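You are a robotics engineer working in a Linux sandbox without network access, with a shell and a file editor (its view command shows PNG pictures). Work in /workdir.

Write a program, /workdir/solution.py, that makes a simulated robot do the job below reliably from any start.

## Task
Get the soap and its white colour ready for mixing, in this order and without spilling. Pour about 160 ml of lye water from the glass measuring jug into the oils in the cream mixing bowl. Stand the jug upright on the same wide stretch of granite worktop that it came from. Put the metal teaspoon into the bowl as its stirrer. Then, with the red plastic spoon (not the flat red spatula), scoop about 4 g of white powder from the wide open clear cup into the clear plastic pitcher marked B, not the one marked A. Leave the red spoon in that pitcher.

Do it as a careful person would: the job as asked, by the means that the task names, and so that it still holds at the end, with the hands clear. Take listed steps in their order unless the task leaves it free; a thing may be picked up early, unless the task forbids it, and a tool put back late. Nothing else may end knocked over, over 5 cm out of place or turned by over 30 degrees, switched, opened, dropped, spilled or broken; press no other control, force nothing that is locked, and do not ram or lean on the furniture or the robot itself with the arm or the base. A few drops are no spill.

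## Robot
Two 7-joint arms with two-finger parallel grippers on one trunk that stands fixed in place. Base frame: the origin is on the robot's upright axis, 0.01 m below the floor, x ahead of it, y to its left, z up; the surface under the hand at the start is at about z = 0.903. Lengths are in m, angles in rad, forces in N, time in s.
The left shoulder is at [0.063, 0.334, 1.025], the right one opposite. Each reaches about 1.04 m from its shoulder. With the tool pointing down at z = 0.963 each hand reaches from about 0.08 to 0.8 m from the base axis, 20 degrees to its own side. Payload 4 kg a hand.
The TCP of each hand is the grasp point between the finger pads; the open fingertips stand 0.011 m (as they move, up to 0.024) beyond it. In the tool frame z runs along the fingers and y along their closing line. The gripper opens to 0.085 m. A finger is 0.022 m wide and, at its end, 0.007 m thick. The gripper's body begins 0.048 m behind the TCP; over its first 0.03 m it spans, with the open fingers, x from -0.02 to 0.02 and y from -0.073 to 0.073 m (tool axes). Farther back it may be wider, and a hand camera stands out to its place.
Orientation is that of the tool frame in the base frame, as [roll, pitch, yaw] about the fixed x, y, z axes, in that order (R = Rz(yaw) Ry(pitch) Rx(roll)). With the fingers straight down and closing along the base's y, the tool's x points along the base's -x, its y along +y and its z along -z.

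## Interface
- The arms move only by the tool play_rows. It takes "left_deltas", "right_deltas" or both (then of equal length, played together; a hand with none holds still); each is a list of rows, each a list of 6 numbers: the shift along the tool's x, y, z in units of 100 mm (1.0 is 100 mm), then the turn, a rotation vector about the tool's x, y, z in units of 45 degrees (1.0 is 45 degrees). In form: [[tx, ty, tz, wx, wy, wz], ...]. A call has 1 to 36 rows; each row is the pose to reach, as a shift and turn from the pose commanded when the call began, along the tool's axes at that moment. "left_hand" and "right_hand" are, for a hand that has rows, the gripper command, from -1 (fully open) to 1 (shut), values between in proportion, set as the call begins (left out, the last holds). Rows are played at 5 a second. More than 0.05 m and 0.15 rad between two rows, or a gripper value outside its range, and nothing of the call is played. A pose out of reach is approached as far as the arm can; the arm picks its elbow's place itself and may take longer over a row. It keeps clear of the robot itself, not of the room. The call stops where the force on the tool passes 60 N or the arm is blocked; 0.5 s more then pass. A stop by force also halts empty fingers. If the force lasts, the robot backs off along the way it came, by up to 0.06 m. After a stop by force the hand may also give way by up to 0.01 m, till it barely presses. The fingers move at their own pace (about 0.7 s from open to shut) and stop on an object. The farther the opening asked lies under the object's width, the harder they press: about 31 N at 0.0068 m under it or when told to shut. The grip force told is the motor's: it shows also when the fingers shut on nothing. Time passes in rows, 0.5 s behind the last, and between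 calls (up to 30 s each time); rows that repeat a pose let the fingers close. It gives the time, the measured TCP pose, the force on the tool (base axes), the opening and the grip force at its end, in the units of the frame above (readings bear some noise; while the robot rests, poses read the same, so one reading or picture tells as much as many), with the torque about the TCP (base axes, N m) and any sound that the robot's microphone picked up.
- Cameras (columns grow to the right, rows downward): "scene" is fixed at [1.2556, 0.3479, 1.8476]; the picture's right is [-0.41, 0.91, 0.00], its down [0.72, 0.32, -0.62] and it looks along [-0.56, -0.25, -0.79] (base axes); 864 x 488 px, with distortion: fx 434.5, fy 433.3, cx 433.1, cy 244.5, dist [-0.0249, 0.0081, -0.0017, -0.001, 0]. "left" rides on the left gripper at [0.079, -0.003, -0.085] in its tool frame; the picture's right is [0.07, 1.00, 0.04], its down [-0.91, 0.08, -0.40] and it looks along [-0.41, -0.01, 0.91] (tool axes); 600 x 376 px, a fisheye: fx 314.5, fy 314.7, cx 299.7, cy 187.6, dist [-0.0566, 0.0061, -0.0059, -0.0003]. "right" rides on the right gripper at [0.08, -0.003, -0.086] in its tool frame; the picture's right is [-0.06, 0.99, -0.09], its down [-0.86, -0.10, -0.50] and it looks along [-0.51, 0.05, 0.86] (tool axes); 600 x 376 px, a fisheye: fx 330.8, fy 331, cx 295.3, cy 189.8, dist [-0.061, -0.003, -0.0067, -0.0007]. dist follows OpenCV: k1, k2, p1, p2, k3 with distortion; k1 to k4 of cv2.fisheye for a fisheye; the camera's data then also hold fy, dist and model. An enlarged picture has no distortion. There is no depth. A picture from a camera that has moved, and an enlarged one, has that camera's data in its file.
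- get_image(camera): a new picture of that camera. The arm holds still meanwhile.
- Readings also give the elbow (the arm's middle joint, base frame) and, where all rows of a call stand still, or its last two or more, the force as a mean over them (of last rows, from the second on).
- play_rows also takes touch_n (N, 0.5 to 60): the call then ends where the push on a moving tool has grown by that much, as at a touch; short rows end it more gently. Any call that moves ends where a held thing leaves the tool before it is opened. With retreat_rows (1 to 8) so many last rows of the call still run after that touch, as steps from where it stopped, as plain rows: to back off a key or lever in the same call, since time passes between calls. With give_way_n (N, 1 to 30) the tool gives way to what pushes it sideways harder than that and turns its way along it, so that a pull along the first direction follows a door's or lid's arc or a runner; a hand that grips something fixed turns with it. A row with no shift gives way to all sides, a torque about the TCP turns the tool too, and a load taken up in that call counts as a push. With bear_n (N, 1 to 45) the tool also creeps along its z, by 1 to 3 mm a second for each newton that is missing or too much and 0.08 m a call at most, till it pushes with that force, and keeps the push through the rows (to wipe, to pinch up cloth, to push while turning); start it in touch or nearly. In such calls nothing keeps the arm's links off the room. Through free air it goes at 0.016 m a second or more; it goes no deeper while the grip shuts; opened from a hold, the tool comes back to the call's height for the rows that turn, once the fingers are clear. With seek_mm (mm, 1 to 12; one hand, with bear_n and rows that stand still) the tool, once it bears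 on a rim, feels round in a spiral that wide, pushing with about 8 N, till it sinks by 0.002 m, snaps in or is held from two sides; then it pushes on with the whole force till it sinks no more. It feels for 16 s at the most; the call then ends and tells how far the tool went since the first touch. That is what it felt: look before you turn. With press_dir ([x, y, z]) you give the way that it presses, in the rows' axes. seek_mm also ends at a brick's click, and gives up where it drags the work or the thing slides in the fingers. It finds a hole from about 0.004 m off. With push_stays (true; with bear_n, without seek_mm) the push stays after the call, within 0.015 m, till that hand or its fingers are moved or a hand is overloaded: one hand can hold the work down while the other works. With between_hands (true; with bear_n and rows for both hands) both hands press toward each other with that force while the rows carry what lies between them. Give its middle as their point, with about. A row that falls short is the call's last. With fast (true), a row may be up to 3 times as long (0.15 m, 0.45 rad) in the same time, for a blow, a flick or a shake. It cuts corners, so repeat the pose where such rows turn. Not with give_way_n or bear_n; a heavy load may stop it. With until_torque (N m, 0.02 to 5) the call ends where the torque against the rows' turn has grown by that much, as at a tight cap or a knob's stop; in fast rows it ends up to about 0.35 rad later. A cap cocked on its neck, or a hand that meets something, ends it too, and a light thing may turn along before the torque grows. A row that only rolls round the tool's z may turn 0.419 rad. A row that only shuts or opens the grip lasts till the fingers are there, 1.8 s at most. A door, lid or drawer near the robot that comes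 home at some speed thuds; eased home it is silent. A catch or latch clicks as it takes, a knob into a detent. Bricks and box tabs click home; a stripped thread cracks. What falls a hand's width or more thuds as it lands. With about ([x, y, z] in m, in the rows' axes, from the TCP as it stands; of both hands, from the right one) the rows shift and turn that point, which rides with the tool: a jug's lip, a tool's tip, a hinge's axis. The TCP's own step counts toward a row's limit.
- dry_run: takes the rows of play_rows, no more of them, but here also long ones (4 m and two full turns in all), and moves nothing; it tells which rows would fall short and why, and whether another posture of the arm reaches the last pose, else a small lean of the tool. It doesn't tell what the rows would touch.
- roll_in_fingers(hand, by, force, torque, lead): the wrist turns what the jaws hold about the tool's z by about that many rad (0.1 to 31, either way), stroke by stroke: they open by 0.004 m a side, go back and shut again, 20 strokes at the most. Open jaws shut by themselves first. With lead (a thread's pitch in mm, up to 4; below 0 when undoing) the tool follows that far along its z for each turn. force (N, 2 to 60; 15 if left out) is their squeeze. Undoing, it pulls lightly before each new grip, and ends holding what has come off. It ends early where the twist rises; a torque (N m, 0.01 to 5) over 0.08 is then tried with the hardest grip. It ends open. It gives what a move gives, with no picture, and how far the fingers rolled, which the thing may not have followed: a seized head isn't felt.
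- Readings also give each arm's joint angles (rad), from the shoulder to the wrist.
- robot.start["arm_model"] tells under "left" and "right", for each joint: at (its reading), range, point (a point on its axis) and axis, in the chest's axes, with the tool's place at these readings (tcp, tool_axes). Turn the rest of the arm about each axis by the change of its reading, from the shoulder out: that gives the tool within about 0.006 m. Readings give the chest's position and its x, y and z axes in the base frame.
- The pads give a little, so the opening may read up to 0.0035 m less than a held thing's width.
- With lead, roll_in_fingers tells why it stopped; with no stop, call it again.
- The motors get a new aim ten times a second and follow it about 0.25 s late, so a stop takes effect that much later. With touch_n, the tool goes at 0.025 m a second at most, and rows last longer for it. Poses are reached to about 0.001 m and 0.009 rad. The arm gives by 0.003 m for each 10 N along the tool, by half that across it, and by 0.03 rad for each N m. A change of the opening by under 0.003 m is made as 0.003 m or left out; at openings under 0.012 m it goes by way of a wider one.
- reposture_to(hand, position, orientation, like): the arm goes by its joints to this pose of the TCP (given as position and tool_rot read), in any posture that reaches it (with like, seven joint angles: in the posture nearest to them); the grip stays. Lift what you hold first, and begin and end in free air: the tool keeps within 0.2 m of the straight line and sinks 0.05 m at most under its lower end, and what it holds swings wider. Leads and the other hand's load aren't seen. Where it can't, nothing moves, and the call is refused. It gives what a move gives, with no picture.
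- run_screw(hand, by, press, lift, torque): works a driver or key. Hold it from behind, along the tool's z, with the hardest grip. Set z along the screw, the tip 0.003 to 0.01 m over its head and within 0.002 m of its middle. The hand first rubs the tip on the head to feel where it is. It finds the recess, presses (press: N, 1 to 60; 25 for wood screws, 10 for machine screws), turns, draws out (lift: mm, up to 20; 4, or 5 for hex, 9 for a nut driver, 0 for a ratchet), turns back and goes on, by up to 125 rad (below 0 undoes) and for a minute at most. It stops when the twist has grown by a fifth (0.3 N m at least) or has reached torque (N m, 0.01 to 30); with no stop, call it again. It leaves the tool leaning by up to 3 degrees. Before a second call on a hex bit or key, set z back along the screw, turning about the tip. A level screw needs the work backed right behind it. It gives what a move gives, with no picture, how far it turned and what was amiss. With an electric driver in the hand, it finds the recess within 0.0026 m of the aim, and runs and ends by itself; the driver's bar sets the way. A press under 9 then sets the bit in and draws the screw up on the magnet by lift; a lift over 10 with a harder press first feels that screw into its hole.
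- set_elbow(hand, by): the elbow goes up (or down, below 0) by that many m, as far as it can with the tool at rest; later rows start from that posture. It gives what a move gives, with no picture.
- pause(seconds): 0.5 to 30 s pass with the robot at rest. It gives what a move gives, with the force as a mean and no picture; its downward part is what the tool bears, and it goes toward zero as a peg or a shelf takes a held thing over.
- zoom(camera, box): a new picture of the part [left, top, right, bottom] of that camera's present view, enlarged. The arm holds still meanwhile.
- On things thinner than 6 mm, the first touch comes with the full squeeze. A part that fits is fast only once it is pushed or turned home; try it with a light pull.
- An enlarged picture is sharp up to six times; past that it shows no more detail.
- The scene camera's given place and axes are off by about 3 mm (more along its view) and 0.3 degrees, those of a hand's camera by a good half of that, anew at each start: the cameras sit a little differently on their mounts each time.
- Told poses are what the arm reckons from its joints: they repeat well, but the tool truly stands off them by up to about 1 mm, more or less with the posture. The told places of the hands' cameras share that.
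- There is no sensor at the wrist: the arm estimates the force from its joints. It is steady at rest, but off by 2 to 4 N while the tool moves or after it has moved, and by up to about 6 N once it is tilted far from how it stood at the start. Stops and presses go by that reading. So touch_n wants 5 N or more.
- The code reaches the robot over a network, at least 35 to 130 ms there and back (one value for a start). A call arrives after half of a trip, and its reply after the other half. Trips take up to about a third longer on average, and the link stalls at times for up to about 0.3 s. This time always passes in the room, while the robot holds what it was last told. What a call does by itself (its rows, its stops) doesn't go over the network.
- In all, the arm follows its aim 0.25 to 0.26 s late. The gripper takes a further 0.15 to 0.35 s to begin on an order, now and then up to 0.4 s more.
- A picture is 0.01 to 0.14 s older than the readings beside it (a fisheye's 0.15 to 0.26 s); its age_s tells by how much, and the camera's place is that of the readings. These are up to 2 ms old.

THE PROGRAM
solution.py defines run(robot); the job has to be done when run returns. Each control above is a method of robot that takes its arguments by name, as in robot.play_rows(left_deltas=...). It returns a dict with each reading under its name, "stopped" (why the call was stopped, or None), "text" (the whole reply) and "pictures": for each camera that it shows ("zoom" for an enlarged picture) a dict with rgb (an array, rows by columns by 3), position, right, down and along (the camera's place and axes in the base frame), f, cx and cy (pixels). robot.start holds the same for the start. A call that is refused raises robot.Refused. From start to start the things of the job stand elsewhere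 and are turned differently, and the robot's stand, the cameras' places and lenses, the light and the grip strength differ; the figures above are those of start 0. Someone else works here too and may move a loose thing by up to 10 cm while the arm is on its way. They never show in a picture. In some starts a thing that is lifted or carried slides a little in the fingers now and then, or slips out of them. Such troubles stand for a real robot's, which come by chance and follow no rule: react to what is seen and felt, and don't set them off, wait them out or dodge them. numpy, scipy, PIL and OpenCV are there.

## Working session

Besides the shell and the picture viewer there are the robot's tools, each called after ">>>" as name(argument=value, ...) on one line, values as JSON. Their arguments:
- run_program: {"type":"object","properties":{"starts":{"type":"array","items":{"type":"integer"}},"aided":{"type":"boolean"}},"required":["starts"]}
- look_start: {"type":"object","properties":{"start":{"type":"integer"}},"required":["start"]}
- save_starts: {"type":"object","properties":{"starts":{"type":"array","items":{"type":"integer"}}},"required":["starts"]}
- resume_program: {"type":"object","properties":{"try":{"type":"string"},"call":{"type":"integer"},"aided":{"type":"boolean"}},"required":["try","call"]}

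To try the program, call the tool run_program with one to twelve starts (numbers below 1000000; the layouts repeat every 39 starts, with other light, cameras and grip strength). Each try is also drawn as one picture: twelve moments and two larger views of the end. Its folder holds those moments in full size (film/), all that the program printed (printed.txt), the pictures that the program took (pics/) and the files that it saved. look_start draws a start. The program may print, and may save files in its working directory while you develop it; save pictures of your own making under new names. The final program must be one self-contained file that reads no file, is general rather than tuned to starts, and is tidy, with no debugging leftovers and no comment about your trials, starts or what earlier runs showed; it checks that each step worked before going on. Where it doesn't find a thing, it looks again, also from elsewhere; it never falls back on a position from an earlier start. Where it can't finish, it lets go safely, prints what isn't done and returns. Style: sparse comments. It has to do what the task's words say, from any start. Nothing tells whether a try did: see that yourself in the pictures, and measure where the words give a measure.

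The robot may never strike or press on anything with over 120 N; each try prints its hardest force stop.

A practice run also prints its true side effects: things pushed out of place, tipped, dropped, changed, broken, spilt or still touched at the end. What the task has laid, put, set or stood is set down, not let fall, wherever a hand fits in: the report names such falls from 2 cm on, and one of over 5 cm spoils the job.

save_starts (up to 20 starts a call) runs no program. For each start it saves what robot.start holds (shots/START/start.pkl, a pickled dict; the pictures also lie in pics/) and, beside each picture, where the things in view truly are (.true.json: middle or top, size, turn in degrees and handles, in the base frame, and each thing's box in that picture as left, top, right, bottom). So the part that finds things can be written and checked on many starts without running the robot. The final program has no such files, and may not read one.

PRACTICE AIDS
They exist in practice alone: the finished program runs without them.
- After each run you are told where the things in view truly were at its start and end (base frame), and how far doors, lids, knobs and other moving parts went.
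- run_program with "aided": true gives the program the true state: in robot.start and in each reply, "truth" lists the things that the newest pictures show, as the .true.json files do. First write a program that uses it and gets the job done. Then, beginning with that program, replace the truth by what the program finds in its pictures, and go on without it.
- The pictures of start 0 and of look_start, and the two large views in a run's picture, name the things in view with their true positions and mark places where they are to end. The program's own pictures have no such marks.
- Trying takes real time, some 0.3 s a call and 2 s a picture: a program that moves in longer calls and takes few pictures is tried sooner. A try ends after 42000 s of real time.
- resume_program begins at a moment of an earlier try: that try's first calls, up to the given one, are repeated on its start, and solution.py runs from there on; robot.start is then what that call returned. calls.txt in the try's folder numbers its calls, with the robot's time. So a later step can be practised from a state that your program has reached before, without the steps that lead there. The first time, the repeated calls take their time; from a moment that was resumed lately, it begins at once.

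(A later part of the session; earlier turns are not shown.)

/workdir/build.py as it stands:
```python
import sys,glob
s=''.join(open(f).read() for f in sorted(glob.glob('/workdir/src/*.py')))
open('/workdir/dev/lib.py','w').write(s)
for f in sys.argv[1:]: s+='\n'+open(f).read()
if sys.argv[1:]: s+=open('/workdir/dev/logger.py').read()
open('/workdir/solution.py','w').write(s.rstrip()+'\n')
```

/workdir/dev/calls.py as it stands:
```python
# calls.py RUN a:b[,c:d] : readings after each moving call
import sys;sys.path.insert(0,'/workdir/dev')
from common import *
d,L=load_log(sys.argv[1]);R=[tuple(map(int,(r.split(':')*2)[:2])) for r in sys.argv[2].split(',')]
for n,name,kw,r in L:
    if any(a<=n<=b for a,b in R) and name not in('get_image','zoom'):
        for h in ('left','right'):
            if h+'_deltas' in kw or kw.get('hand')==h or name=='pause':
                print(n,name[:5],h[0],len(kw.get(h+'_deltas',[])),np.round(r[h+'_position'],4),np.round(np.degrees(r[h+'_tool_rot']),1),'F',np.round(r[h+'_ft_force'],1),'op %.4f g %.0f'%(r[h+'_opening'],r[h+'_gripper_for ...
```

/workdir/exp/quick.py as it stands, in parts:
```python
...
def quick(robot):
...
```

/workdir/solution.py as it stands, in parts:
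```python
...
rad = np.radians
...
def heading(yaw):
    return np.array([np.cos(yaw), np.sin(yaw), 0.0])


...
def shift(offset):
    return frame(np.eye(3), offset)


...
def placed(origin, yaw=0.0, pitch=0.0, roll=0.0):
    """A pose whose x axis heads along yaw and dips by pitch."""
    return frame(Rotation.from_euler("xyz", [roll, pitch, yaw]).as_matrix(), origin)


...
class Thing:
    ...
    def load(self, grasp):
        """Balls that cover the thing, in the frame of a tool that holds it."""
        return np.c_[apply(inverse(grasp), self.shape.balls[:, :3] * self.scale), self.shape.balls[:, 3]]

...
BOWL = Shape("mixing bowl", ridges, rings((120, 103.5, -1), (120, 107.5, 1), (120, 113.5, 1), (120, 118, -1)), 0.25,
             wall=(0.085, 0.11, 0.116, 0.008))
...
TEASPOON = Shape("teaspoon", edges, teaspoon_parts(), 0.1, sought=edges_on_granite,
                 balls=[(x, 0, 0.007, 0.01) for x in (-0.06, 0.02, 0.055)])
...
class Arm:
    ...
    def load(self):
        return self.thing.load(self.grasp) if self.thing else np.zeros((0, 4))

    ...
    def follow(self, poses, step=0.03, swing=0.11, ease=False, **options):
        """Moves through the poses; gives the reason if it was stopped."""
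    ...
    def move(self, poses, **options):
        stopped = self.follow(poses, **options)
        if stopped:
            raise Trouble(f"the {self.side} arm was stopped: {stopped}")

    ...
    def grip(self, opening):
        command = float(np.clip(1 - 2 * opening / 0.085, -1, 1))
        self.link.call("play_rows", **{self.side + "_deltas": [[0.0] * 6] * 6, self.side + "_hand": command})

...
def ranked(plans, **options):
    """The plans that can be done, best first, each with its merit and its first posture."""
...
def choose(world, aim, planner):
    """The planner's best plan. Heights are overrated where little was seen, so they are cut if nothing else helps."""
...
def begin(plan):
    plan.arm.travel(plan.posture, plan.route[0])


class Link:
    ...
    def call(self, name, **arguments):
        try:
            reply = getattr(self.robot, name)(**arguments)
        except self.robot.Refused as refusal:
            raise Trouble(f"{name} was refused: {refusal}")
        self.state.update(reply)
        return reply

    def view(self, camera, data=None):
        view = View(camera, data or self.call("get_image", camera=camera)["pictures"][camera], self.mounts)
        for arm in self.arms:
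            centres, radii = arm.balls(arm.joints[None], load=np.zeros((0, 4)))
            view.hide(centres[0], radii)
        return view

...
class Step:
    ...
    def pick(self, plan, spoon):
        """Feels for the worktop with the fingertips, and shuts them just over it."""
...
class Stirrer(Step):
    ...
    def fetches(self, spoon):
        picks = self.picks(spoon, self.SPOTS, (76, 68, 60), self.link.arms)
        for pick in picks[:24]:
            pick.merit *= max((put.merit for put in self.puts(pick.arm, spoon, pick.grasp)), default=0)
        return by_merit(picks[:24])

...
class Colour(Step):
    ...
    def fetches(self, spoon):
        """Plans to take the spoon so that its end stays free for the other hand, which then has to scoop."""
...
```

```bash
cd /workdir && cat src/05_view.py src/06_worktop.py src/07_things.py
```

```text
# ---------------------------------------------------------------- pictures

def blur(image, sigma):
    return cv2.GaussianBlur(image, (0, 0), sigma)


def grey(rgb):
    return rgb @ np.float32([0.3, 0.45, 0.25])


def shrink(mask, pixels):
    return cv2.erode(mask.astype(np.uint8), np.ones((2 * pixels + 1,) * 2, np.uint8)) > 0


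def patches(mask, least):
    """The mask without its small patches."""
    labels = ndimage.label(mask)[0]
    return mask & (np.bincount(labels.ravel()) >= least)[labels]


def within(pixels, low, high):
    return cv2.inRange(pixels, tuple(map(float, low)), tuple(map(float, high)))


def summit(values):
    """Where an array peaks, to a fraction of an index."""
    index = np.array(np.unravel_index(np.argmax(values), values.shape))
    place = index.astype(float)
    for axis, step in enumerate(np.eye(values.ndim, dtype=int)):
        if 0 < index[axis] < values.shape[axis] - 1:
            a, b, c = (values[tuple(index + k * step)] for k in (-1, 0, 1))
            place[axis] += 0.5 * (a - c) / (a - 2 * b + c - 1e-9)
    return place


class Picture:
    """A picture with its lens."""

    def __init__(self, data):
        self.rgb = np.ascontiguousarray(data["rgb"])
        self.size = np.array(self.rgb.shape[1::-1])
        axes = np.array([data["right"], data["down"], data["along"]], float).T
        self.pose = frame(Rotation.from_matrix(axes).as_matrix(), data["position"])
        self.focal = np.float32([data["f"], data.get("fy") or data["f"]])
        self.middle = np.float32([data["cx"], data["cy"]])
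        self.dist = None if data.get("dist") is None else [float(k) for k in data["dist"]]
        self.fisheye = data.get("model") == "fisheye"

    def project(self, rays):
        x, y, z = np.moveaxis(np.float32(rays) @ np.float32(self.pose[:3, :3]), -1, 0)
        k = self.dist
        if self.fisheye:
            r = np.sqrt(x * x + y * y) + 1e-9
            angle = np.minimum(np.arctan2(r, z), 1.3)
            s = angle * angle
            scale = np.where(angle > 1.1, 10, angle * (1 + s * (k[0] + s * (k[1] + s * (k[2] + s * k[3]))))) / r
            x, y = x * scale, y * scale
        else:
            x, y = x / np.maximum(z, 1e-4), y / np.maximum(z, 1e-4)
            if k is not None:
                s = np.minimum(x * x + y * y, 2.5)
                scale = 1 + s * (k[0] + s * (k[1] + s * k[4]))
                x, y = (x * scale + 2 * k[2] * x * y + k[3] * (s + 2 * x * x),
                        y * scale + k[2] * (s + 2 * y * y) + 2 * k[3] * x * y)
        return np.stack([x, y], axis=-1) * self.focal + self.middle

    def colours(self, pixels):
        return np.float32(cv2.remap(self.rgb, pixels, None, cv2.INTER_LINEAR, borderMode=cv2.BORDER_REPLICATE))


class View:
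    """What a camera saw from one place: a whole picture and enlarged parts of it."""

    def __init__(self, camera, data, mounts):
        self.camera, self.mounts = camera, mounts
        self.whole = Picture(data)
        self.parts = []
        self.error = np.zeros(6)
        self.clear = np.ones(self.whole.rgb.shape[:2], np.uint8)
        colours = self.whole.rgb[::4, ::4] + np.float32(5)
        self.balance = np.float32([1.04, 1, 0.95]) / np.median(colours / grey(colours)[..., None], axis=(0, 1))

    @property
    def pose(self):
        error = self.mounts[self.camera] + self.error
        return self.whole.pose @ shift(error[:3]) @ turn(error[3:])

    @property
    def eye(self):
        return self.pose[:3, 3]

    def rays(self, points):
        pose = self.pose
        return np.float32(points - pose[:3, 3]) @ np.float32(pose[:3, :3] @ self.whole.pose[:3, :3].T)

    def project(self, points):
        return self.whole.project(self.rays(points))

    def add(self, part):
        """Takes in an enlarged part, matched to the exposure of the whole."""
        fine = np.float32(np.dstack(np.meshgrid(*np.linspace(0, part.size - 1, 40).T)))
        rays = np.dstack([(fine - part.middle) / part.focal, np.ones((40, 40))]) @ part.pose[:3, :3].T
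        pixels = self.whole.project(rays)
        gain = np.median((self.whole.colours(pixels) + 1) / (part.colours(fine) + 1), axis=(0, 1))
        self.parts.append(((pixels.min(axis=(0, 1)), pixels.max(axis=(0, 1))), gain, part))

    def hide(self, centres, radii):
        """Marks what balls of the robot cover."""
        circle = heading_circle(16)[:, :2]
        for ray, radius in zip(centres - self.eye, radii):
            length = np.linalg.norm(ray)
            if length > radius + 0.005 and ray @ self.whole.pose[:3, 2] > 0.25 * length:
                across = np.linalg.svd(ray[None])[2][1:] * radius / np.sqrt(1 - (radius / length) ** 2)
                outline = self.whole.project(ray + circle @ across).clip(-2000, 2000)
                cv2.fillPoly(self.clear, [np.int32(outline)], 0)

    def without(self, things):
        """This view with what the things cover left out."""
        view = copy.copy(self)
        view.clear = self.clear.copy()
        for thing in things:
            outline = np.int32(self.project(thing.hull()).clip(-2000, 2000))
            cv2.fillConvexPoly(view.clear, cv2.convexHull(outline), 0)
        return view

    def sample(self, points, sharp=True):
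        """Colours at a grid of points, and their detail in pixels a mm (zero where they weren't seen)."""
        rays = self.rays(points)
        pixels = self.whole.project(rays)
        seen = cv2.remap(self.clear, pixels, None, cv2.INTER_NEAREST) > 0
        rgb, focal = self.whole.colours(pixels), np.full(seen.shape, self.whole.focal[0])
        for box, gain, part in self.parts if sharp else ():
            left, top, width, height = cv2.boundingRect(within(pixels, *box))
            if width:
                window = np.s_[top:top + height, left:left + width]
                fine = part.project(rays[window])
                inside = within(fine, (0, 0), part.size - 1) > 0
                np.copyto(rgb[window], part.colours(fine) * gain, where=inside[..., None])
                focal[window][inside] = part.focal[0]
        return rgb * self.balance, seen * focal / np.sqrt(np.einsum("ijk,ijk->ij", rays, rays)) / 1000


def around(point, half):
    return np.subtract(point[:2], half), np.add(point[:2], half)


class Grid:
    """Square cells over a level rectangle; rows run along x and columns along y."""

    def __init__(self, low, high, cell):
        self.low, self.cell = np.array(low[:2], float), cell
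        self.xy = np.stack(np.meshgrid(*(np.arange(low[i], high[i], cell) for i in (0, 1)), indexing="ij"), axis=-1)
        self.shape = self.xy.shape[:2]

    def at(self, z):
        return np.dstack([self.xy, np.broadcast_to(z, self.shape)])


# ---------------------------------------------------------------- the worktop

AREA = (0.1, -0.66), (0.94, 0.56)


def ridges(rgb, fine=0.7, coarse=3.0):
    """The fine pattern of a picture, with even contrast."""
    light = np.log(grey(rgb) + 25)
    pattern = blur(light, fine) - blur(light, coarse)
    return pattern / np.sqrt(blur(pattern ** 2, 2 * coarse) + 0.03 ** 2)


def grain(view, points, fine=0.8, coarse=3.0, sharp=True):
    rgb, detail = view.sample(points, sharp)
    return ridges(rgb, fine, coarse) * shrink(detail > 0, 1)


def calibrate(views):
    """Finds the worktop's height, and corrects the cameras' places so that its pattern agrees in all views."""
    grid = Grid(*AREA, 0.004)
    heights = np.arange(0.84, 0.97, 0.003)
    top = max(heights, key=lambda z: (sum(grain(view, grid.at(z), sharp=False) for view in views) ** 2).sum())

    cameras = list(views[0].mounts)
    spread = np.concatenate([[0.01]] + [np.repeat([0.0015, 0.003], 3) * (1 + (c == "scene")) for c in cameras]
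                            + [np.repeat([0.0005, 0.001], 3)] * len(views))

    def effects(k, point):
        ray, axes = point - views[k].eye, views[k].pose[:3, :3]
        slope = ray[:2, None] / ray[2]
        row = np.zeros((2, len(spread)))
        row[:, :1] = slope
        for slot in (cameras.index(views[k].camera), len(cameras) + k):
            row[:, 1 + 6 * slot:7 + 6 * slot] = np.c_[np.eye(2), -slope] @ np.c_[axes, np.cross(axes.T, ray).T]
        return row * spread

    grid, half, reach = Grid(*AREA, 0.0015), 18, 11
    points = grid.at(top)
    patterns = [grain(view, points, 1.0, 5.0) for view in views]
    rows, offsets = [], []
    for i in range(half + reach, grid.shape[0] - half - reach, 2 * half):
        for j in range(half + reach, grid.shape[1] - half - reach, 2 * half):
            wide = [p[i - half - reach:i + half + reach, j - half - reach:j + half + reach] for p in patterns]
            near = sorted((k for k in range(len(views)) if wide[k].all()),
                          key=lambda k: np.linalg.norm(views[k].eye - points[i, j]))
            for k in near[1:]:
                match = cv2.matchTemplate(wide[k], wide[near[0]][reach:-reach, reach:-reach], cv2.TM_CCOEFF_NORMED)
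                if match.max() > 0.75:
                    rows.append(effects(near[0], points[i, j]) - effects(k, points[i, j]))
                    offsets.append((summit(match) - reach) * grid.cell)
    if len(rows) < 30:
        raise Trouble("the worktop was not found")
    rows, offsets = np.vstack(rows), np.concatenate(offsets)
    errors = np.zeros(len(spread))
    for tolerance in np.geomspace(0.01, 0.0004, 10):
        weights = 1 / (1 + ((rows @ errors - offsets) / tolerance) ** 2) ** 2 / 0.0004 ** 2
        errors = np.linalg.solve(rows.T * weights @ rows + np.eye(len(spread)), rows.T * weights @ offsets)
    errors *= spread
    for error, target in zip(errors[1:].reshape(-1, 6), list(views[0].mounts.values()) + [v.error for v in views]):
        target += error
    return top + errors[0]


# ---------------------------------------------------------------- finding things

def redness(rgb):
    """From -1 for what is not red to 1 for what is."""
    return np.clip(((rgb[..., 0] - np.maximum(rgb[..., 1], rgb[..., 2])) / (rgb[..., 0] + 20) - 0.375) * 8, -1, 1)


def red_depth(rgb):
    """About 1 within what is red, and ever less away from it."""
    red = np.uint8(redness(rgb) > -0.5)
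    inside, outside = (cv2.distanceTransform(mask, cv2.DIST_L2, 5) for mask in (red, 1 - red))
    return blur(1 / (1 + outside / 4) + np.minimum(inside, 2) / 20, 0.7)


def edges(rgb):
    """The way that sharp edges run, as the cosine and sine of twice their normal's angle."""
    light = np.log(rgb + 15)
    light -= blur(light, 2.0)
    dx, dy = (cv2.Scharr(light, -1, *order, scale=1 / 32) for order in ((0, 1), (1, 0)))
    xx, yy, xy = (blur(grey(product), 0.6) for product in (dx * dx, dy * dy, dx * dy))
    return np.dstack([xx - yy, 2 * xy]) / (xx + yy + 0.03 ** 2)[..., None]


def edges_on_granite(rgb):
    """Edges, without those of red and of black things."""
    dark = np.float32(grey(rgb) < 0.45 * np.percentile(grey(rgb[::4, ::4]), 70))
    return edges(rgb) * (shrink(redness(rgb) < 0, 3) * np.clip(2.7 - 5 * cv2.blur(dark, (41, 41)), 0.3, 1))[..., None]


class Stack:
    """A feature of several views, each laid on a plane; it can be read at any point as the mean over the views."""

    def __init__(self, views, feature, grid, planes):
        self.grid, self.layers = grid, []
        for view, plane in zip(views, planes):
            rgb, detail = view.sample(apply(plane, grid.at(0)))
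            weight = cv2.erode(np.minimum(detail, 1.3) ** 2, None)[..., None]
            eye = apply(inverse(plane), view.eye)
            x, y = eye[:2] - grid.low
            lens = np.array([[0, -eye[2], y], [-eye[2], 0, x], [0, 0, grid.cell]]) @ (shift(-eye) @ inverse(plane))[:3]
            self.layers.append((lens, np.dstack([np.atleast_3d(feature(rgb)) * weight, weight])))

    def at(self, points):
        points = np.float32(points)
        total = sum(cv2.remap(layer, cv2.perspectiveTransform(points, lens), None, cv2.INTER_LINEAR)
                    for lens, layer in self.layers)
        return total[..., :-1] / (total[..., -1:] + 0.4)


class Shape:
    """What a thing looks like. Each part lists marks: x, y, z in mm, a weight and the angle of the outline's normal."""

    def __init__(self, name, feature, parts, least, wall=None, knobs=(), balls=(), sought=None):
        self.name, self.least, self.wall, self.knobs = name, least, wall, knobs
        self.feature, self.sought = feature, sought or feature
        self.balls = np.reshape(balls, (-1, 4))
        self.turns = 1 if wall else 100
        marks = np.vstack(parts)
        self.points, self.normals = marks[:, :3] / 1000, marks[:, 4]
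        self.part = np.repeat(np.arange(len(parts)), [len(part) for part in parts])
        self.weight = marks[:, 3] / np.bincount(self.part, np.abs(marks[:, 3]))[self.part]
        self.reach = np.linalg.norm(self.points[:, :2], axis=1).max()
        self.height = self.points[:, 2].mean()

    def weights(self, yaws):
        angles = 2 * (self.normals + np.asarray(yaws)[..., None])
        channels = [np.cos(angles), np.sin(angles)] if self.feature is edges else [np.ones_like(angles)]
        return np.float32(np.stack(channels, axis=-1) * self.weight[:, None])

    def candidates(self, stack, top, scale, count):
        """The places (x, y, yaw) in the stack's area that look most like the thing."""
        grid = Grid(stack.grid.low, stack.grid.xy[-1, -1], 0.001 if self.turns == 1 else 0.002)
        spacing = 0.001 if self.turns == 1 else 0.005
        levels, level = np.unique(np.round(self.points[:, 2] * scale / spacing), return_inverse=True)
        rim = int(self.reach * scale / grid.cell) + 2
        planes = [np.pad(np.moveaxis(stack.at(grid.at(top + k * spacing)), 2, 0), [(0, 0), (rim, rim), (rim, rim)])
                  for k in levels]
        best, best_yaw = np.full((2, *grid.shape), -9, np.float32)
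        for yaw in np.arange(self.turns) * 2 * np.pi / self.turns:
            sums = np.zeros((self.part[-1] + 1, *grid.shape), np.float32)
            cells = np.round(apply(turn(yaw * Z), self.points * scale)[:, :2] / grid.cell).astype(int) + rim
            for (i, j), part, k, weights in zip(cells, self.part, level, self.weights(yaw)):
                for plane, weight in zip(planes[k], weights):
                    sums[part] += weight * plane[i:i + grid.shape[0], j:j + grid.shape[1]]
            score = sums.mean(axis=0) + sums.min(axis=0)
            best_yaw[score > best] = yaw
            best = np.maximum(best, score)
        peaks = best == cv2.dilate(best, np.ones((21, 21), np.uint8))
        return np.c_[grid.xy[peaks], best_yaw[peaks]][np.argsort(-best[peaks])[:count]]

    def scores(self, stack, poses, scale):
        """How well the thing fits at each of the poses."""
        points = (self.points * np.reshape(scale, (-1, 1, 1))) @ poses[:, :3, :3].transpose(0, 2, 1) + poses[:, None, :3, 3]
        marks = (stack.at(points) * self.weights(np.arctan2(poses[:, 1, 0], poses[:, 0, 0]))).sum(axis=2)
        sums = marks @ np.eye(self.part[-1] + 1)[self.part]
        return (sums.mean(axis=1) + sums.min(axis=1)) / 2

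    def fit(self, stack, trial, loose):
        """The best fit near a trial: x, y, yaw, z and scale, of which the last two change only if loose."""
        steps = np.array(np.meshgrid(*[[0, -1, 1]] * 3, *[[0, -1, 1] if loose else [0]] * 2)).reshape(5, -1).T
        sweep = np.outer(rad(np.arange(0, 360, 2)), np.eye(5)[2])
        for size in (1, 1, 1, 0.6, 0.6, 0.3, 0.3, 0.15, 0.07):
            trials = trial + steps * size * [0.0012, 0.0012, 0 if self.wall and not self.knobs else 0.02, 0.001, 0.01]
            if size >= 0.6 and self.knobs:
                trials = np.vstack([trials, trial + sweep])
            poses = np.array([placed((x, y, z), yaw) for x, y, yaw, z, _ in trials])
            scores = self.scores(stack, poses, trials[:, 4])
            trial = trials[np.argmax(scores)]
        return Thing(self, poses[np.argmax(scores)], trial[4], scores.max())

    def find(self, views, top, scale, area=AREA, loose=False):
        """Everything in the area that may be this thing, the likeliest first."""
        stack = Stack(views, self.sought, Grid(*area, 0.001), [shift((top + self.height * scale) * Z)] * len(views))
        things = [self.fit(stack, np.r_[place, top, size], loose)
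                  for size in scale * np.array([0.93, 0.965, 1, 1.035, 1.07] if loose else [1])
                  for place in self.candidates(stack, top, size, 2 if loose else 6)]
        return sorted((thing for thing in things if thing.score > self.least), key=lambda thing: -thing.score)

    def in_hand(self, views, thing, tool):
        """The thing as it sits in the fingers, where it may have slid and turned between the pads."""
        planes = [facing(thing.middle, view.eye) for view in views]
        stack = Stack(views, self.feature, Grid(*around((0, 0), 0.17), 0.001), planes)

        def best(moves, pose):
            poses = tool @ moves @ inverse(tool) @ pose
            drift = np.linalg.norm((poses - thing.pose)[:, :3] @ np.c_[self.points, np.ones(len(self.points))].T, axis=1)
            scores = self.scores(stack, poses, thing.scale) - 5 * drift.mean(axis=1)
            return poses[np.argmax(scores)], scores.max()

        slides = np.array([shift((x, 0, z)) for x, z in itertools.product(np.arange(-0.02, 0.021, 0.002), repeat=2)])
        pose, score = best(np.vstack([slides @ turn(angle * Y) for angle in rad(np.arange(-24, 25, 1.5))]), thing.pose)
        for size in (1, 1, 0.5, 0.5, 0.25):
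            steps = np.array(list(itertools.product((0, -size, size), repeat=3)))
            slides = np.array([shift(step * 0.001) for step in steps])
            pose, score = best(np.vstack([slides @ turn(step * 0.01) for step in steps]), pose)
        return Thing(thing.shape, pose, thing.scale, score)


class Thing:
    """A thing where it was found; its frame stands on the worktop, with x towards its spout or its tip."""

    def __init__(self, shape, pose, scale, score):
        self.shape, self.pose, self.scale, self.score = shape, pose, scale, score

    @property
    def foot(self):
        return self.pose[:3, 3]

    @property
    def middle(self):
        return self.point(0, 0, self.shape.height)

    def point(self, x, y, z):
        return apply(self.pose, np.array([x, y, z]) * self.scale)

    def seen_in(self, views):
        """Whether the views show the thing at this place."""
        shape, planes = self.shape, [shift(self.middle)] * len(views)
        stack = Stack(views, shape.feature, Grid(*around((0, 0), shape.reach + 0.05), 0.001), planes)
        seen = shape.fit(stack, np.r_[self.foot[:2], yaw_of(self.pose), self.foot[2], self.scale], False)
        offset, angle = distance(self.pose, seen.pose)
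        return seen.score > 0.1 + 0.2 * shape.least and offset < (0.004 if shape.wall else 0.006) and angle < rad(10)

    def hull(self):
        if not self.shape.wall:
            return apply(self.pose, self.shape.points * self.scale)
        foot, rim, height, skin = np.array(self.shape.wall) * self.scale
        return self.foot + np.vstack([heading_circle(24) * (foot + skin), heading_circle(24) * (rim + skin) + height * Z])

    def load(self, grasp):
        """Balls that cover the thing, in the frame of a tool that holds it."""
        return np.c_[apply(inverse(grasp), self.shape.balls[:, :3] * self.scale), self.shape.balls[:, 3]]

    def gap(self, points):
        """How far the points are from the wall, the handle and the spout."""
        foot, rim, height, skin = np.array(self.shape.wall) * self.scale
        x, y, z = np.moveaxis(apply(inverse(self.pose), points), -1, 0)
        out = np.hypot(x, y) - foot
        share = np.clip((out * (rim - foot) + z * height) / ((rim - foot) ** 2 + height ** 2), 0, 1)
        knobs = [np.sqrt((x - a) ** 2 + y ** 2 + (z - c) ** 2) - radius for a, c, radius in self.shape.knobs]
        return np.min([np.hypot(out - share * (rim - foot), z - share * height) - skin] + knobs, axis=0)


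def rings(*circles, spout=(0.0, 1.0)):
    """Three parts of level circles (z, radius, weight); a spout (length, width in degrees) bulges out of them."""
    angles = rad(np.arange(-180, 180, 3))
    bulge = spout[0] * np.exp(-(angles / rad(spout[1])) ** 2)
    marks = np.stack([np.c_[(radius + bulge) * np.cos(angles), (radius + bulge) * np.sin(angles),
                            np.tile([z, weight], (len(angles), 1)), angles] for z, radius, weight in circles], axis=1)
    return [part.reshape(-1, 5) for part in np.split(marks, 3)]


def flanks(x, half_width, z, weight=1.0):
    """Marks on both sides of something that lies along x."""
    normals = np.arctan2(1, -np.gradient(half_width, x))
    return np.vstack([np.column_stack(np.broadcast_arrays(x, side * half_width, z, weight, side * normals))
                      for side in (-1, 1)])


def oval(middle, half_length, half_width, z, weight=1.0):
    normals = np.arange(32) * np.pi / 16
    x, y = (unit(heading_circle(32)[:, :2] * [half_length, half_width]) * [half_length, half_width]).T
    return np.column_stack(np.broadcast_arrays(middle + x, y, z, weight, normals))


def teaspoon_parts():
    def handle(x):
        half_width = np.interp(x, [-64, -40, 15], [4.7, 4.2, 2.2])
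        z = np.interp(x, [-48, -30, 0, 12], [1.3, 3.7, 10, 11.5])
        return np.vstack([flanks(x, half_width, z), flanks(x, half_width + 6, z, -1)[::2]])

    return [handle(np.linspace(-64, -24, 12)), handle(np.linspace(-20, 18, 12)), oval(46, 22, 13.8, 9.5)]


def spoon_parts():
    x = np.linspace(-93, 50, 12)
    half_width, z = np.interp(x, [-93, 50], [5.6, 3.2]), np.interp(x, [-93, 50], [3.5, 8])
    ends = np.array([(-100, 0, 3, -3, 0), (-95, 0, 3, 3, 0)])
    return [np.vstack([flanks(x, half_width - 1.5, z), flanks(x, half_width + 2.5, z, -1), ends]),
            np.vstack([oval(76, 19, 12, 9), oval(76, 23, 16, 9, -1)])]


def spoon_body():
    x = np.linspace(-60, 50, 16)
    keel = [(along, 0, z, 2, 0) for along, z in ((64, 3), (70, 1.5), (76, 1), (82, 1.5), (88, 3))]
    return [flanks(x, np.interp(x, [-93, 50], [4.8, 2.4]), np.interp(x, [-93, 50], [2, 7.5])),
            np.vstack([oval(76, 19.8, 12.8, 8.5), keel])]


BOWL = Shape("mixing bowl", ridges, rings((120, 103.5, -1), (120, 107.5, 1), (120, 113.5, 1), (120, 118, -1)), 0.25,
             wall=(0.085, 0.11, 0.116, 0.008))
JUG = Shape("glass jug", ridges, rings((103.5, 56.9, 1), spout=(10.8, 17.3)), 0.6, wall=(0.043, 0.057, 0.102, 0.003),
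            knobs=[(0.06, 0.096, 0.011), (-0.075, 0.092, 0.012)] + [(-0.1, z, 0.013) for z in (0.04, 0.06, 0.082)],
            balls=[(0, 0, 0.08, 0.062), (-0.09, 0, 0.07, 0.03)] + [(x, y, 0.03, 0.02) for x, y, _ in heading_circle(5) * 0.03])
PITCHER = Shape("pitcher B", ridges, rings((137.2, 60, 1), spout=(17.4, 13)), 0.6, wall=(0.046, 0.06, 0.137, 0.002),
                knobs=[(0.068, 0.128, 0.011), (-0.075, 0.125, 0.012)] + [(-0.094, z, 0.014) for z in (0.07, 0.095, 0.12)])
CUP = Shape("powder cup", ridges, rings((0, 34, 0.6), (25, 40.3, 0.5), (63, 43.2, 1), (63, 46, -0.6)), 0.22,
            wall=(0.037, 0.042, 0.076, 0.003))
TEASPOON = Shape("teaspoon", edges, teaspoon_parts(), 0.1, sought=edges_on_granite,
                 balls=[(x, 0, 0.007, 0.01) for x in (-0.06, 0.02, 0.055)])
SPOON = Shape("red spoon", redness, spoon_parts(), 0.35, balls=[(x, 0, 0.007, 0.01) for x in np.linspace(-0.085, 0.085, 6)])
HELD_SPOON = Shape("red spoon", red_depth, spoon_body(), 0.6)

LETTERS = {"A": [(8, 34), (26, 6), (33, 33), (30, 22), (12, 25)],
           "B": [(8, 9), (17, 6), (27, 5), (32, 9), (27, 15), (19, 18), (28, 19), (33, 26), (25, 31), (12, 33), (16, 9)]}


def letter_on(pitcher, views):
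    """Reads the label under a pitcher's rim."""
    heights = np.arange(0.132, 0.094, -0.0005)[:, None, None]
    outward = np.array([heading(yaw_of(pitcher.pose) + angle) for angle in rad(np.arange(115, 160, 0.5))])
    points = pitcher.foot + ((0.0464 + 0.1 * heights) * outward + heights * Z) * pitcher.scale
    label = np.zeros(points.shape[:2], np.float32)
    for view in views:
        rgb, detail = view.sample(points)
        label += np.log(grey(rgb) + 15) * np.min(detail * np.abs((unit(points - view.eye) * outward).sum(axis=2))) ** 2
    likeness = {None: 0.68}
    for letter, stroke in LETTERS.items():
        pattern = cv2.polylines(np.ones((38, 42), np.float32), [np.int32(stroke)], False, 0, 5)
        likeness[letter] = cv2.matchTemplate(label, blur(pattern, 1.5), cv2.TM_CCOEFF_NORMED).max()
    return max(likeness, key=likeness.get)
```

```bash
cd /workdir && cat exp/trace.py exp/quick.py dev/brief.sh && ls runs | tail -20 && cat dev/fakeall.py
```

```text
# dev tracing: prints what the steps see and decide
def _say(*a):
    print('  #%d t%.0f' % (_R._n, _R_state().get('time', 0)), *a)
_LINK = []
def _R_state():
    return _LINK[0].state if _LINK else {}
def _wrapm(owner, name, show):
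    old = getattr(owner, name) if not isinstance(owner, dict) else owner[name]
    def new(*a, **k):
        import time as _t
        t0 = _t.process_time()
        r = old(*a, **k)
        try:
            s = show(r, *a, **k)
        except Exception as e:
            s = 'show failed %r' % e
        if s is not None: _say(name, s, '(%.1fs)' % (_t.process_time() - t0))
        return r
    if isinstance(owner, dict): owner[name] = new
    else: setattr(owner, name, new)
def _th(t):
    return '%s %.4f %.4f %.4f yaw %.1f s %.3f score %.2f' % (t.shape.name, *t.foot, np.degrees(yaw_of(t.pose)), t.scale, t.score)
_wrapm(Link, '__init__', lambda r, s, robot: _LINK.append(s))
_wrapm(Sight, 'search', lambda r, s, shape, views, *a, **k: '%d views: ' % len(views) + (_th(r[0]) + ' next %s' % ['%.2f' % t.score for t in r[1:3]] if r else 'no ' + shape.name))
_wrapm(Shape, 'in_hand', lambda r, s, views, thing, tool, *a, **k: '%s score %.2f d %s mm w %s deg' % (s.name, r.score, np.round(difference(thing.pose, r.pose)[0] * 1000, 1), np.round(np.degrees(difference(thing.pose, r.pose)[1]), 1)))
_wrapm(globals(), 'choose', lambda r, w, aim, planner: '%s: merit %.2f share %.1f %s' % (aim, r.merit, w.share, getattr(getattr(r, 'arm', None), 'side', '')) if 'worktop' not in aim else None)
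_wrapm(globals(), 'lye_in', lambda r, *a: '%.0f' % r)
_wrapm(globals(), 'powder_on', lambda r, *a, **k: '%.2f' % r)
_wrapm(Arm, 'take', lambda r, s, *a: '%s opening %.4f z %.4f' % (s.side, s.opening, s.pose[2, 3] - s.world.top))
def _keep(r, s, *a, **k):
    np.save('heights%d.npy' % _R._n, np.uint8(s.world.heights * 200))
    return 'top %.4f' % s.world.top
_wrapm(Sight, 'survey', _keep)
import pickle as _pk
def _light(x):
    if isinstance(x, View): return ('view', x.n)
    if isinstance(x, Thing): return ('thing', _light(x.shape), x.pose, x.scale, x.score)
    if isinstance(x, Shape): return ('shape', next(k for k, v in globals().items() if v is x))
    if isinstance(x, (list, tuple)): return [_light(y) for y in x]
    return x if isinstance(x, (np.ndarray, float, int, str, bool, np.generic)) else None
def _record(name):
    def f(r, *a, **k):
        L = _LINK[0]
        with open('events.pkl', 'ab') as g: _pk.dump((name, _R._n, _light(a), _light(r), L.mounts, L.world.top, _light(list(L.world.things.values()))), g)
    return f
_wrapm(Link, 'view', lambda r, *a, **k: setattr(r, 'n', _R._n))
_wrapm(Shape, 'in_hand', _record('in_hand')); _wrapm(Sight, 'search', _record('search')); _wrapm(globals(), 'powder_on', _record('powder_on')); _wrapm(globals(), 'lye_in', _record('lye_in'))
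_wrapm(Thing, 'seen_in', _record('seen_in')); _wrapm(Thing, 'seen_in', lambda r, s, v: None if r else 'NOT ' + s.shape.name)
_wrapm(globals(), 'area_in', _record('area_in')); _wrapm(globals(), 'area_in', lambda r, *a: '%s' % r); _wrapm(globals(), 'face_up', lambda r, *a: None if r else 'FLIPPED')

# dev: true places instead of vision (aided runs)
import json as _json, os as _os
_NAMES=((BOWL,'mixing bowl',0),(JUG,'glass measuring jug',0.0254),(PITCHER,'plastic pitcher',0.0108),(CUP,'clear powder cup',0),(TEASPOON,'teaspoon',0),(SPOON,'plastic spoon',0))
def quick(robot):
    sight = Sight(Link(robot)); W = sight.world
    T = {t['name']: t for t in robot.start['truth'] if not (t['name']=='plastic pitcher' and t['centre'][1]>0.42)}
    W.top = T['mixing bowl']['foot_top_z'][0]; s = T['mixing bowl']['size'][0]/0.235
    tp = lambda n, dx=0: placed([*T[n]['centre'][:2], W.top], rad(T[n]['yaw'])) @ shift([dx*s,0,0])
    sight.rest()
    for c in ('scene', 'left', 'right'):
        if any(n not in T for _, n, _ in _NAMES):
            T.update({t['name']: t for t in sight.link.call('get_image', camera=c)['truth'] if not (t['name']=='plastic pitcher' and t['centre'][1]>0.42)})
    W.things.update({sh: Thing(sh, tp(n, dx), s, 1) for sh, n, dx in _NAMES if n in T})
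    H = np.zeros(ROOM.shape, np.float32); H[ROOM.xy[..., 0] > 0.78] = 0.2
    if 'wooden soap mould' in T:
        p = apply(inverse(tp('wooden soap mould')), ROOM.at(W.top)); H[(abs(p[...,0])<0.145)&(abs(p[...,1])<0.06)] = 0.13
    W.furnish(H)
    sight.locate = lambda shape: (W.things[shape], [])
    sight.confirm = lambda shape, views=None: W.things[shape]
    return sight
#!/bin/bash
# brief.sh RUNPREFIX : the notable lines of traced runs
for d in /workdir/runs/$1*; do echo "== $(basename $d)"; awk '/search/ {next} /stopped.*force on the tool changed/ {next} /choose/ {split($0,a,"merit "); if (a[2]+0>0.4 && $0 ~ /share 1.0/) next} /in_hand/ {split($0,a,/[][]/); n=split(a[2] " " a[4],b," "); m=0; for(i=1;i<=n;i++){v=b[i]<0?-b[i]:b[i]; if(v>m)m=v}; if(m<4.5) next} {sub(/ \([0-9.]+s\)$/,""); print substr($0,1,150)}' $d/out.txt; done
023_start41
023_start46
024_start39
024_start41
025_start1017
025_start2032
026_start1001
026_start3926
027_start1001
027_start3926
028_start1001
028_start3926
029_start10007
029_start20011
030_start11718
030_start15600
030_start19538
030_start23409
030_start3905
030_start7816
# whole job, kinematics only, on true layouts (or on the worlds of traced runs): fakeall.py [layouts|runs]
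import sys;sys.path.insert(0,'/workdir/dev')
from plantest import *
import lib,io,contextlib
def one(n):
    S,tag=setup(int(n.split('start')[-1])%39);W=S.world;log=[]
    if 'start' in n:
        f=sorted(glob.glob(f'/workdir/runs/{n}/heights*.npy'),key=lambda f:int(f.split('heights')[1][:-4]))[0]
        link=next(events(n,'lye_in'))[3];W.top=link.world.top;W.things.clear();W.things.update(link.world.things);W.furnish(np.float32(np.load(f))/200)
    P=Grid((0.27,-0.35),(0.62,0.36),0.024).at(W.top).reshape(-1,3);W.spots=P[W.clearance(P+0.07*Z,0)>0.055]
    def locate(shape): S.circle(W.things[shape].middle);return W.things[shape],[]
    S.locate=locate;S.confirm=lambda s:None;amounts=[290,130]
    lib.area_in=lambda*a:999;lib.lye_in=lambda*a:amounts[len(amounts)>1 and any('glass' in l for l in log)];lib.powder_on=lambda*a:4.0;Step.regard=lambda*a,**k:False;lib.face_up=lambda*a:True
    def ch(w,aim,p):
        r=choose(w,aim,p)
        if 'worktop' not in aim: log.append('%s %.2f%s'%(aim.replace('the ','').replace('red spoon','R').replace('teaspoon','T')[:12],r.merit,'' if w.share==1 else '!%.1f'%w.share))
        return r
    lib.choose=ch;out=io.StringIO()
    with contextlib.redirect_stdout(out):
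        try:
            for st in (Lye(S),Stirrer(S),Colour(S)):
                if not carry_out(st,1): break
            finish(Step(S))
        except KeyError as e: print('unseen')
    return '%s%s '%(n,tag)+'|'.join(dict.fromkeys(l for l in log if float(l.split()[-1].split('!')[0])<0.5 or '!' in l))+' '+out.getvalue().replace('Poured about 160 ml.\n','').replace('Scooped about 4.0 g.\n','').strip()
if __name__=='__main__':
    with Pool(2) as p:
        for o in p.imap(one,sys.argv[1:] or map(str,range(39))): print(o,flush=True)
```

```bash
cd /workdir && bash dev/brief.sh 030 2>&1 | cut -c1-200 | head -230
```

```text
== 030_start11718
  #75 t92 survey top 0.8879
  #90 t113 lye_in 284
  #115 t149 take right opening 0.0048 z 0.0850
  #127 t162 in_hand glass jug score 0.23 d [5.1 3.  1.4] mm w [ 1.2 -2.9  1.4] deg
  #155 t217 lye_in 124
Poured about 160 ml.
  #184 t255 choose take the teaspoon: merit 0.21 share 1.0 left
  #197 t274 take left opening 0.0067 z 0.0281
   [refused] 199 reposture_to it found no way there; nothing moved [-0.51 -1.    0.25  1.76 -0.09  0.83  0.25]
  #228 t324 area_in 1905
  #274 t380 choose take the red spoon: merit 0.08 share 1.0 
  #287 t399 take left opening 0.0063 z 0.0284
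  #300 t418 take right opening 0.0041 z 0.2230
  #336 t464 powder_on 3.46
  #379 t523 powder_on 1.51
  #409 t559 powder_on 0.52
   [refused] 419 reposture_to it found no way there; nothing moved [ 0.23  0.33 -0.13  1.42 -2.15  0.1  -0.38]
Scooped about 4.0 g.
  #446 t616 area_in 1601
== 030_start15600
  #78 t95 survey top 0.9031
  #95 t123 lye_in 286
  #122 t162 take right opening 0.0044 z 0.0855
  #131 t173 in_hand glass jug score 0.31 d [  0.6  -0.8 -13.8] mm w [-1.1  0.1  1.4] deg
  #142 t201 in_hand glass jug score 0.39 d [ 0.8  2.7 -7.5] mm w [ 0.5 -0.2  0.4] deg
  #163 t237 lye_in 130
Poured about 156 ml.
  #208 t299 take right opening 0.0073 z 0.0265
  #236 t343 area_in 543
  #280 t403 choose take the red spoon: merit 0.12 share 1.0 
  #295 t427 take right opening 0.0079 z 0.0262
  #309 t455 take left opening 0.0040 z 0.2526
  #347 t509 powder_on 3.50
  #370 t542 in_hand red spoon score 0.94 d [4.5 2.7 0. ] mm w [ 0.  -0.4  2.2] deg
  #389 t561 powder_on 0.00
  #419 t589 powder_on 0.70
Scooped about 4.2 g.
  #455 t641 area_in 1343
== 030_start19538
  #86 t111 survey top 0.8872
  #100 t134 lye_in 290
  #125 t170 take right opening 0.0047 z 0.0849
  #164 t240 lye_in 139
Poured about 151 ml.
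  #193 t274 choose take the teaspoon: merit 0.01 share 1.0 right
  #207 t293 take right opening 0.0068 z 0.0272
  #208 t295 choose put the teaspoon down: merit 0.00 share 1.0 right
  #245 t359 take right opening 0.0068 z 0.0283
  #275 t405 area_in 1657
  #318 t462 choose take the red spoon: merit 0.16 share 1.0 
  #330 t478 take left opening 0.0079 z 0.0262
  #343 t500 take right opening 0.0040 z 0.2530
  #347 t510 choose scoop: merit 0.24 share 1.0 right
  #379 t567 powder_on 4.26
Scooped about 4.3 g.
  #413 t610 area_in 1034
== 030_start23409
  #76 t104 survey top 0.8971
  #91 t122 lye_in 290
  #118 t161 take right opening 0.0044 z 0.0845
  #158 t227 lye_in 141
Poured about 150 ml.
  #189 t273 choose take the teaspoon: merit 0.37 share 1.0 left
  #203 t293 take left opening 0.0065 z 0.0259
  #244 t366 take right opening 0.0068 z 0.0260
  #272 t409 area_in 937
  #334 t497 take left opening 0.0080 z 0.0248
  #346 t517 take right opening 0.0041 z 0.2526
  #377 t552 powder_on 4.62
  #406 t588 powder_on 2.61
   [refused] 416 reposture_to it found no way there; nothing moved [ 0.11  0.66 -0.16  1.97 -1.7   1.78  0.04]
  #443 t633 powder_on 1.23
Scooped about 3.8 g.
  #478 t681 area_in 815
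== 030_start3905
  #71 t79 survey top 0.8910
  #85 t94 lye_in 282
  #111 t130 take right opening 0.0047 z 0.0845
  #149 t188 lye_in 130
Poured about 152 ml.
  #191 t241 take left opening 0.0065 z 0.0269
  #229 t307 take right opening 0.0068 z 0.0275
  #258 t349 area_in 513
  #304 t413 choose take the red spoon: merit 0.40 share 1.0 
  #317 t432 take right opening 0.0080 z 0.0255
  #329 t454 take left opening 0.0040 z 0.2477
   [refused] 334 reposture_to it found no way there; nothing moved [-0.84  0.97 -0.61  1.88 -0.83  1.94  0.85]
  #366 t501 powder_on 4.85
  #379 t524 in_hand red spoon score 0.92 d [ 1.7 -5.   0.3] mm w [ 1.4 -0.4 -3.6] deg
  #386 t525 seen_in NOT powder cup
Trouble: the powder cup seems to have been moved.
  #441 t594 powder_on 2.54
  #463 t625 in_hand red spoon score 0.93 d [ 0.8  5.  -0.1] mm w [-0.  -0.   4.6] deg
Trouble: the red spoon's hollow was not seen.
   [refused] 508 reposture_to it found no way there; nothing moved [-1.3   0.98 -1.48  1.27 -0.86  1.84  0.96]
  #520 t697 in_hand red spoon score 0.86 d [ 0.2 -4.5  0.2] mm w [ 2.  -0.1 -3.7] deg
Trouble: the red spoon's hollow was not seen.
  #577 t771 in_hand red spoon score 0.74 d [  0.8 -11.4   0.7] mm w [ 0.4 -0.5 -8.3] deg
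Trouble: the red spoon's hollow was not seen.
Trouble: the red spoon's hollow was not seen.
   [refused] 657 reposture_to it found no way there; nothing moved [-1.52  1.63 -1.79  1.76 -1.06  1.15  1.14]
  #695 t927 in_hand red spoon score 0.73 d [ -7.2 -13.2  -0.1] mm w [ -1.8   0.4 -10.5] deg
Trouble: the red spoon's hollow was not seen.
  #714 t945 choose put the red spoon down: merit 0.00 share 1.0 left
Not done: scoop 4 g of white powder into pitcher B and leave the red spoon in it.
== 030_start7816
  #79 t109 survey top 0.9050
  #98 t137 lye_in 299
  #113 t160 choose pour from the jug: merit 0.19 share 1.0 right
  #122 t171 seen_in NOT glass jug
Trouble: the glass jug seems to have been moved.
  #143 t208 lye_in 299
  #158 t231 choose pour from the jug: merit 0.19 share 1.0 right
  #168 t244 seen_in NOT glass jug
  #170 t250 take right opening 0.0044 z 0.0850
  #180 t260 in_hand glass jug score 0.44 d [-1.3 -0.6 -4.5] mm w [-1.   1.   1.1] deg
  #182 t265 in_hand glass jug score 0.48 d [-0.7  3.6 -6.8] mm w [0.9 0.9 0. ] deg
  #188 t282 choose put the glass jug down: merit 0.19 share 1.0 right
  #210 t322 lye_in 160
  #225 t345 choose pour from the jug: merit 0.25 share 1.0 right
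  #234 t356 seen_in NOT glass jug
  #236 t361 take right opening 0.0044 z 0.0856
  #253 t393 choose put the glass jug down: merit 0.29 share 1.0 right
  #278 t443 lye_in 126
Poured about 172 ml.
  #316 t504 seen_in NOT teaspoon
Trouble: the teaspoon seems to have been moved.
  #374 t603 take left opening 0.0072 z 0.0269
  #403 t649 area_in 1138
  #462 t736 take right opening 0.0080 z 0.0249
  #473 t752 take left opening 0.0040 z 0.2502
  #510 t805 powder_on 3.46
   [refused] 521 reposture_to it found no way there; nothing moved [-0.63  1.05 -1.2   1.94 -1.05  1.28  1.16]
  #552 t863 powder_on 0.87
   [refused] 564 reposture_to it found no way there; nothing moved [ 0.04 -0.19  0.03  2.14 -1.02  0.35 -0.42]
Scooped about 4.3 g.
  #590 t927 area_in 1002
```

```bash
cd /workdir && ls runs/030_start19538 | head -30; cat exp/t2.py; cat dev/logger.py | head -60; python3 dev/calls.py 030_start19538 245:262
```

```text
calls.txt
events.pkl
film
film.png
heights86.npy
log.pkl
out.txt
pics
printed.txt
solution.py
times.txt

def run(robot):
    sight = quick(robot)
    Stirrer.LEAN = 51
    sight.circle = lambda p: (sight.rest(), sight.glance(p, 0.15))[1]
    carry_out(Stirrer(sight), 1)
    carry_out(Colour(sight), 2)
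LIMIT = 1500

import pickle as _pickle, time as _time
class _Logged:
    def __init__(self, robot):
        self._r = robot; self.start = robot.start; self.Refused = robot.Refused
        self._f = open('log.pkl', 'wb'); self._n = 0; self._g = open('times.txt', 'w', buffering=1); self._t0 = _time.time(); self._g.write(_time.ctime() + '\n')
        self._put('start', {}, robot.start)
    def _put(self, name, kw, rep):
        rep = dict(rep)
        rep['pictures'] = {c: {k: v for k, v in p.items() if k != 'rgb'} for c, p in rep.get('pictures', {}).items()}
        _pickle.dump((self._n, name, kw, rep), self._f); self._f.flush()
    def __getattr__(self, name):
        def f(**kw):
            t0 = _time.time()
            if t0 - self._t0 > globals().get('LIMIT', 1e9): raise SystemError('real time limit')
            try:
                rep = getattr(self._r, name)(**kw)
            except self.Refused as e:
                print('   [refused]', self._n, name, str(e)[:200], np.round(kw.get('like', 0), 2)); raise
            self._n += 1
            self._g.write('%d %s real %.1f sim %s\n' % (self._n, name, _time.time() - t0, rep.get('time')))
            self._put(name, kw, rep)
            if rep.get('stopped'): print('   [stopped]', self._n, name, rep['stopped'][:150])
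            return rep
        return f
_run = run
def run(robot):
    np.set_printoptions(precision=4, suppress=True, linewidth=160)
    global _R
    _R = _Logged(robot)
    import sys, traceback
    out = sys.stdout; sys.stdout = open('out.txt', 'w', buffering=1); t = _time.time()
    try: _run(_R)
    except Exception: traceback.print_exc(file=sys.stdout)
    sys.stdout = out
    print('real %.0f s |' % (_time.time() - t), open('out.txt').read().strip().split('\n')[-1][:150])
245 play_ r 6 [0.3499 0.1639 0.9155] [179.8  14.4 132.6] F [2.7 2.1 2.9] op 0.0068 g 46  
246 play_ r 10 [0.3492 0.1636 0.994 ] [-179.6   13.8  133.2] F [3.  0.1 0.9] op 0.0068 g 45  
247 repos r 0 [0.3776 0.1734 1.0361] [178.   -3.7 138.2] F [1.8 0.  2.6] op 0.0068 g 46  
248 repos r 0 [0.4488 0.0128 1.2732] [153.2  -6.4 138.8] F [1.8 0.4 1.3] op 0.0068 g 45  
249 repos r 0 [ 0.3754 -0.1639  1.4601] [127.1   5.7 136.7] F [2.2 1.1 1.4] op 0.0068 g 45  
250 repos r 0 [ 0.3973 -0.0133  1.1306] [-179.7  -46.   119.8] F [ 0.6  1.8 -0.2] op 0.0068 g 46  
256 play_ r 17 [0.384  0.0083 0.9808] [-179.9  -46.   119.9] F [3.4 0.2 1. ] op 0.0068 g 45  
257 play_ r 15 [0.3847 0.0082 0.9707] [-179.9  -45.9  119.9] F [1.9 0.6 1.3] op 0.0068 g 45 stopped in row 14  
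258 play_ r 6 [0.3847 0.0082 0.9707] [179.4 -46.1 120.4] F [2.6 0.9 0.9] op 0.0180 g 0  
259 play_ r 7 [ 0.4135 -0.0421  1.0266] [179.3 -46.  120.4] F [2.1 1.  0.6] op 0.0180 g 0  
260 repos r 0 [ 0.3921 -0.2292  1.1762] [-166.3  -24.3   51.1] F [ 1.6  2.4 -1. ] op 0.0180 g 0  
261 repos r 0 [ 0.2404 -0.3717  1.2787] [-162.5  -21.1  -26.3] F [ 1.1  1.5 -0.3] op 0.0180 g 0  
```

```bash
cd /workdir && cat > exp/t3.py <<'EOF'

def lean_tool(bowl, spoon, grasp, yaw, pitch):
    rim = min(0.1365 * np.cos(pitch) + 0.0095 * np.sin(pitch), 0.112 / np.tan(pitch) + 0.0095 / np.sin(pitch))
    tip = placed(bowl.foot + (rim - 0.104) * bowl.scale * heading(yaw) + 0.014 * Z, yaw, pitch)
    return tip @ shift(np.array([-0.068, 0, -0.0095]) * spoon.scale) @ grasp
def puts(self, arm, spoon, grasp):
    bowl, plans = self.things[BOWL], []
    for yaw in rad(np.arange(0, 360, 20)):
        tool = lean_tool(bowl, spoon, grasp, yaw, rad(73))
        route = [shift(z * Z + 0.025 * heading(yaw)) @ tool for z in (0.15, 0.025)] + [tool, lean_tool(bowl, spoon, grasp, yaw, rad(48))]
        plans.append(Plan(arm=arm, load=spoon.load(grasp)[:0], route=route, yaw=yaw))
    return ranked(plans, steps=12, opening=0.018, trust=4)
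Stirrer.puts = puts
def run(robot):
    sight = quick(robot); st = Stirrer(sight); W = sight.world
    spoon, bowl = W.things[TEASPOON], W.things[BOWL]
    st.pick(choose(W, "take the teaspoon", lambda: st.fetches(spoon)), spoon)
    arm = st.holder
    plan = choose(W, "put", lambda: st.puts(arm, arm.thing, arm.grasp))
    begin(plan)
    arm.move(plan.route[1:2], step=0.02)
    for deg in (73, 69, 65, 61, 57, 53, 49, 45):
        tool = lean_tool(bowl, spoon, arm.grasp, plan.yaw, rad(deg))
        arm.move([tool], step=0.008, swing=0.04)
        arm.follow([shift(-0.014 * Z) @ tool], step=0.001, touch_n=4)
        z = (arm.pose - tool)[2, 3]
        sight.link.view(arm.side)
        arm.grip(0.018)
        sight.link.call('pause', seconds=4)
        sight.link.view(arm.side)
        arm.grip(0)
        print('lean', deg, 'dz %.4f opening %.4f' % (z, arm.opening))
        if arm.opening < 0.0015: break
        arm.move([shift(0.012 * Z + 0.008 * heading(plan.yaw)) @ arm.pose])
LIMIT = 1500
EOF
python3 build.py exp/trace.py exp/quick.py exp/t3.py && tail -3 solution.py && python3 -c "print([s%39 for s in (19538,10007,7816,11718,15600,23409,3905,2032,1017,46,41,39)])"
```

```text
    except Exception: traceback.print_exc(file=sys.stdout)
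    sys.stdout = out
    print('real %.0f s |' % (_time.time() - t), open('out.txt').read().strip().split('\n')[-1][:150])
[38, 23, 16, 18, 0, 9, 5, 4, 3, 7, 2, 0]
```

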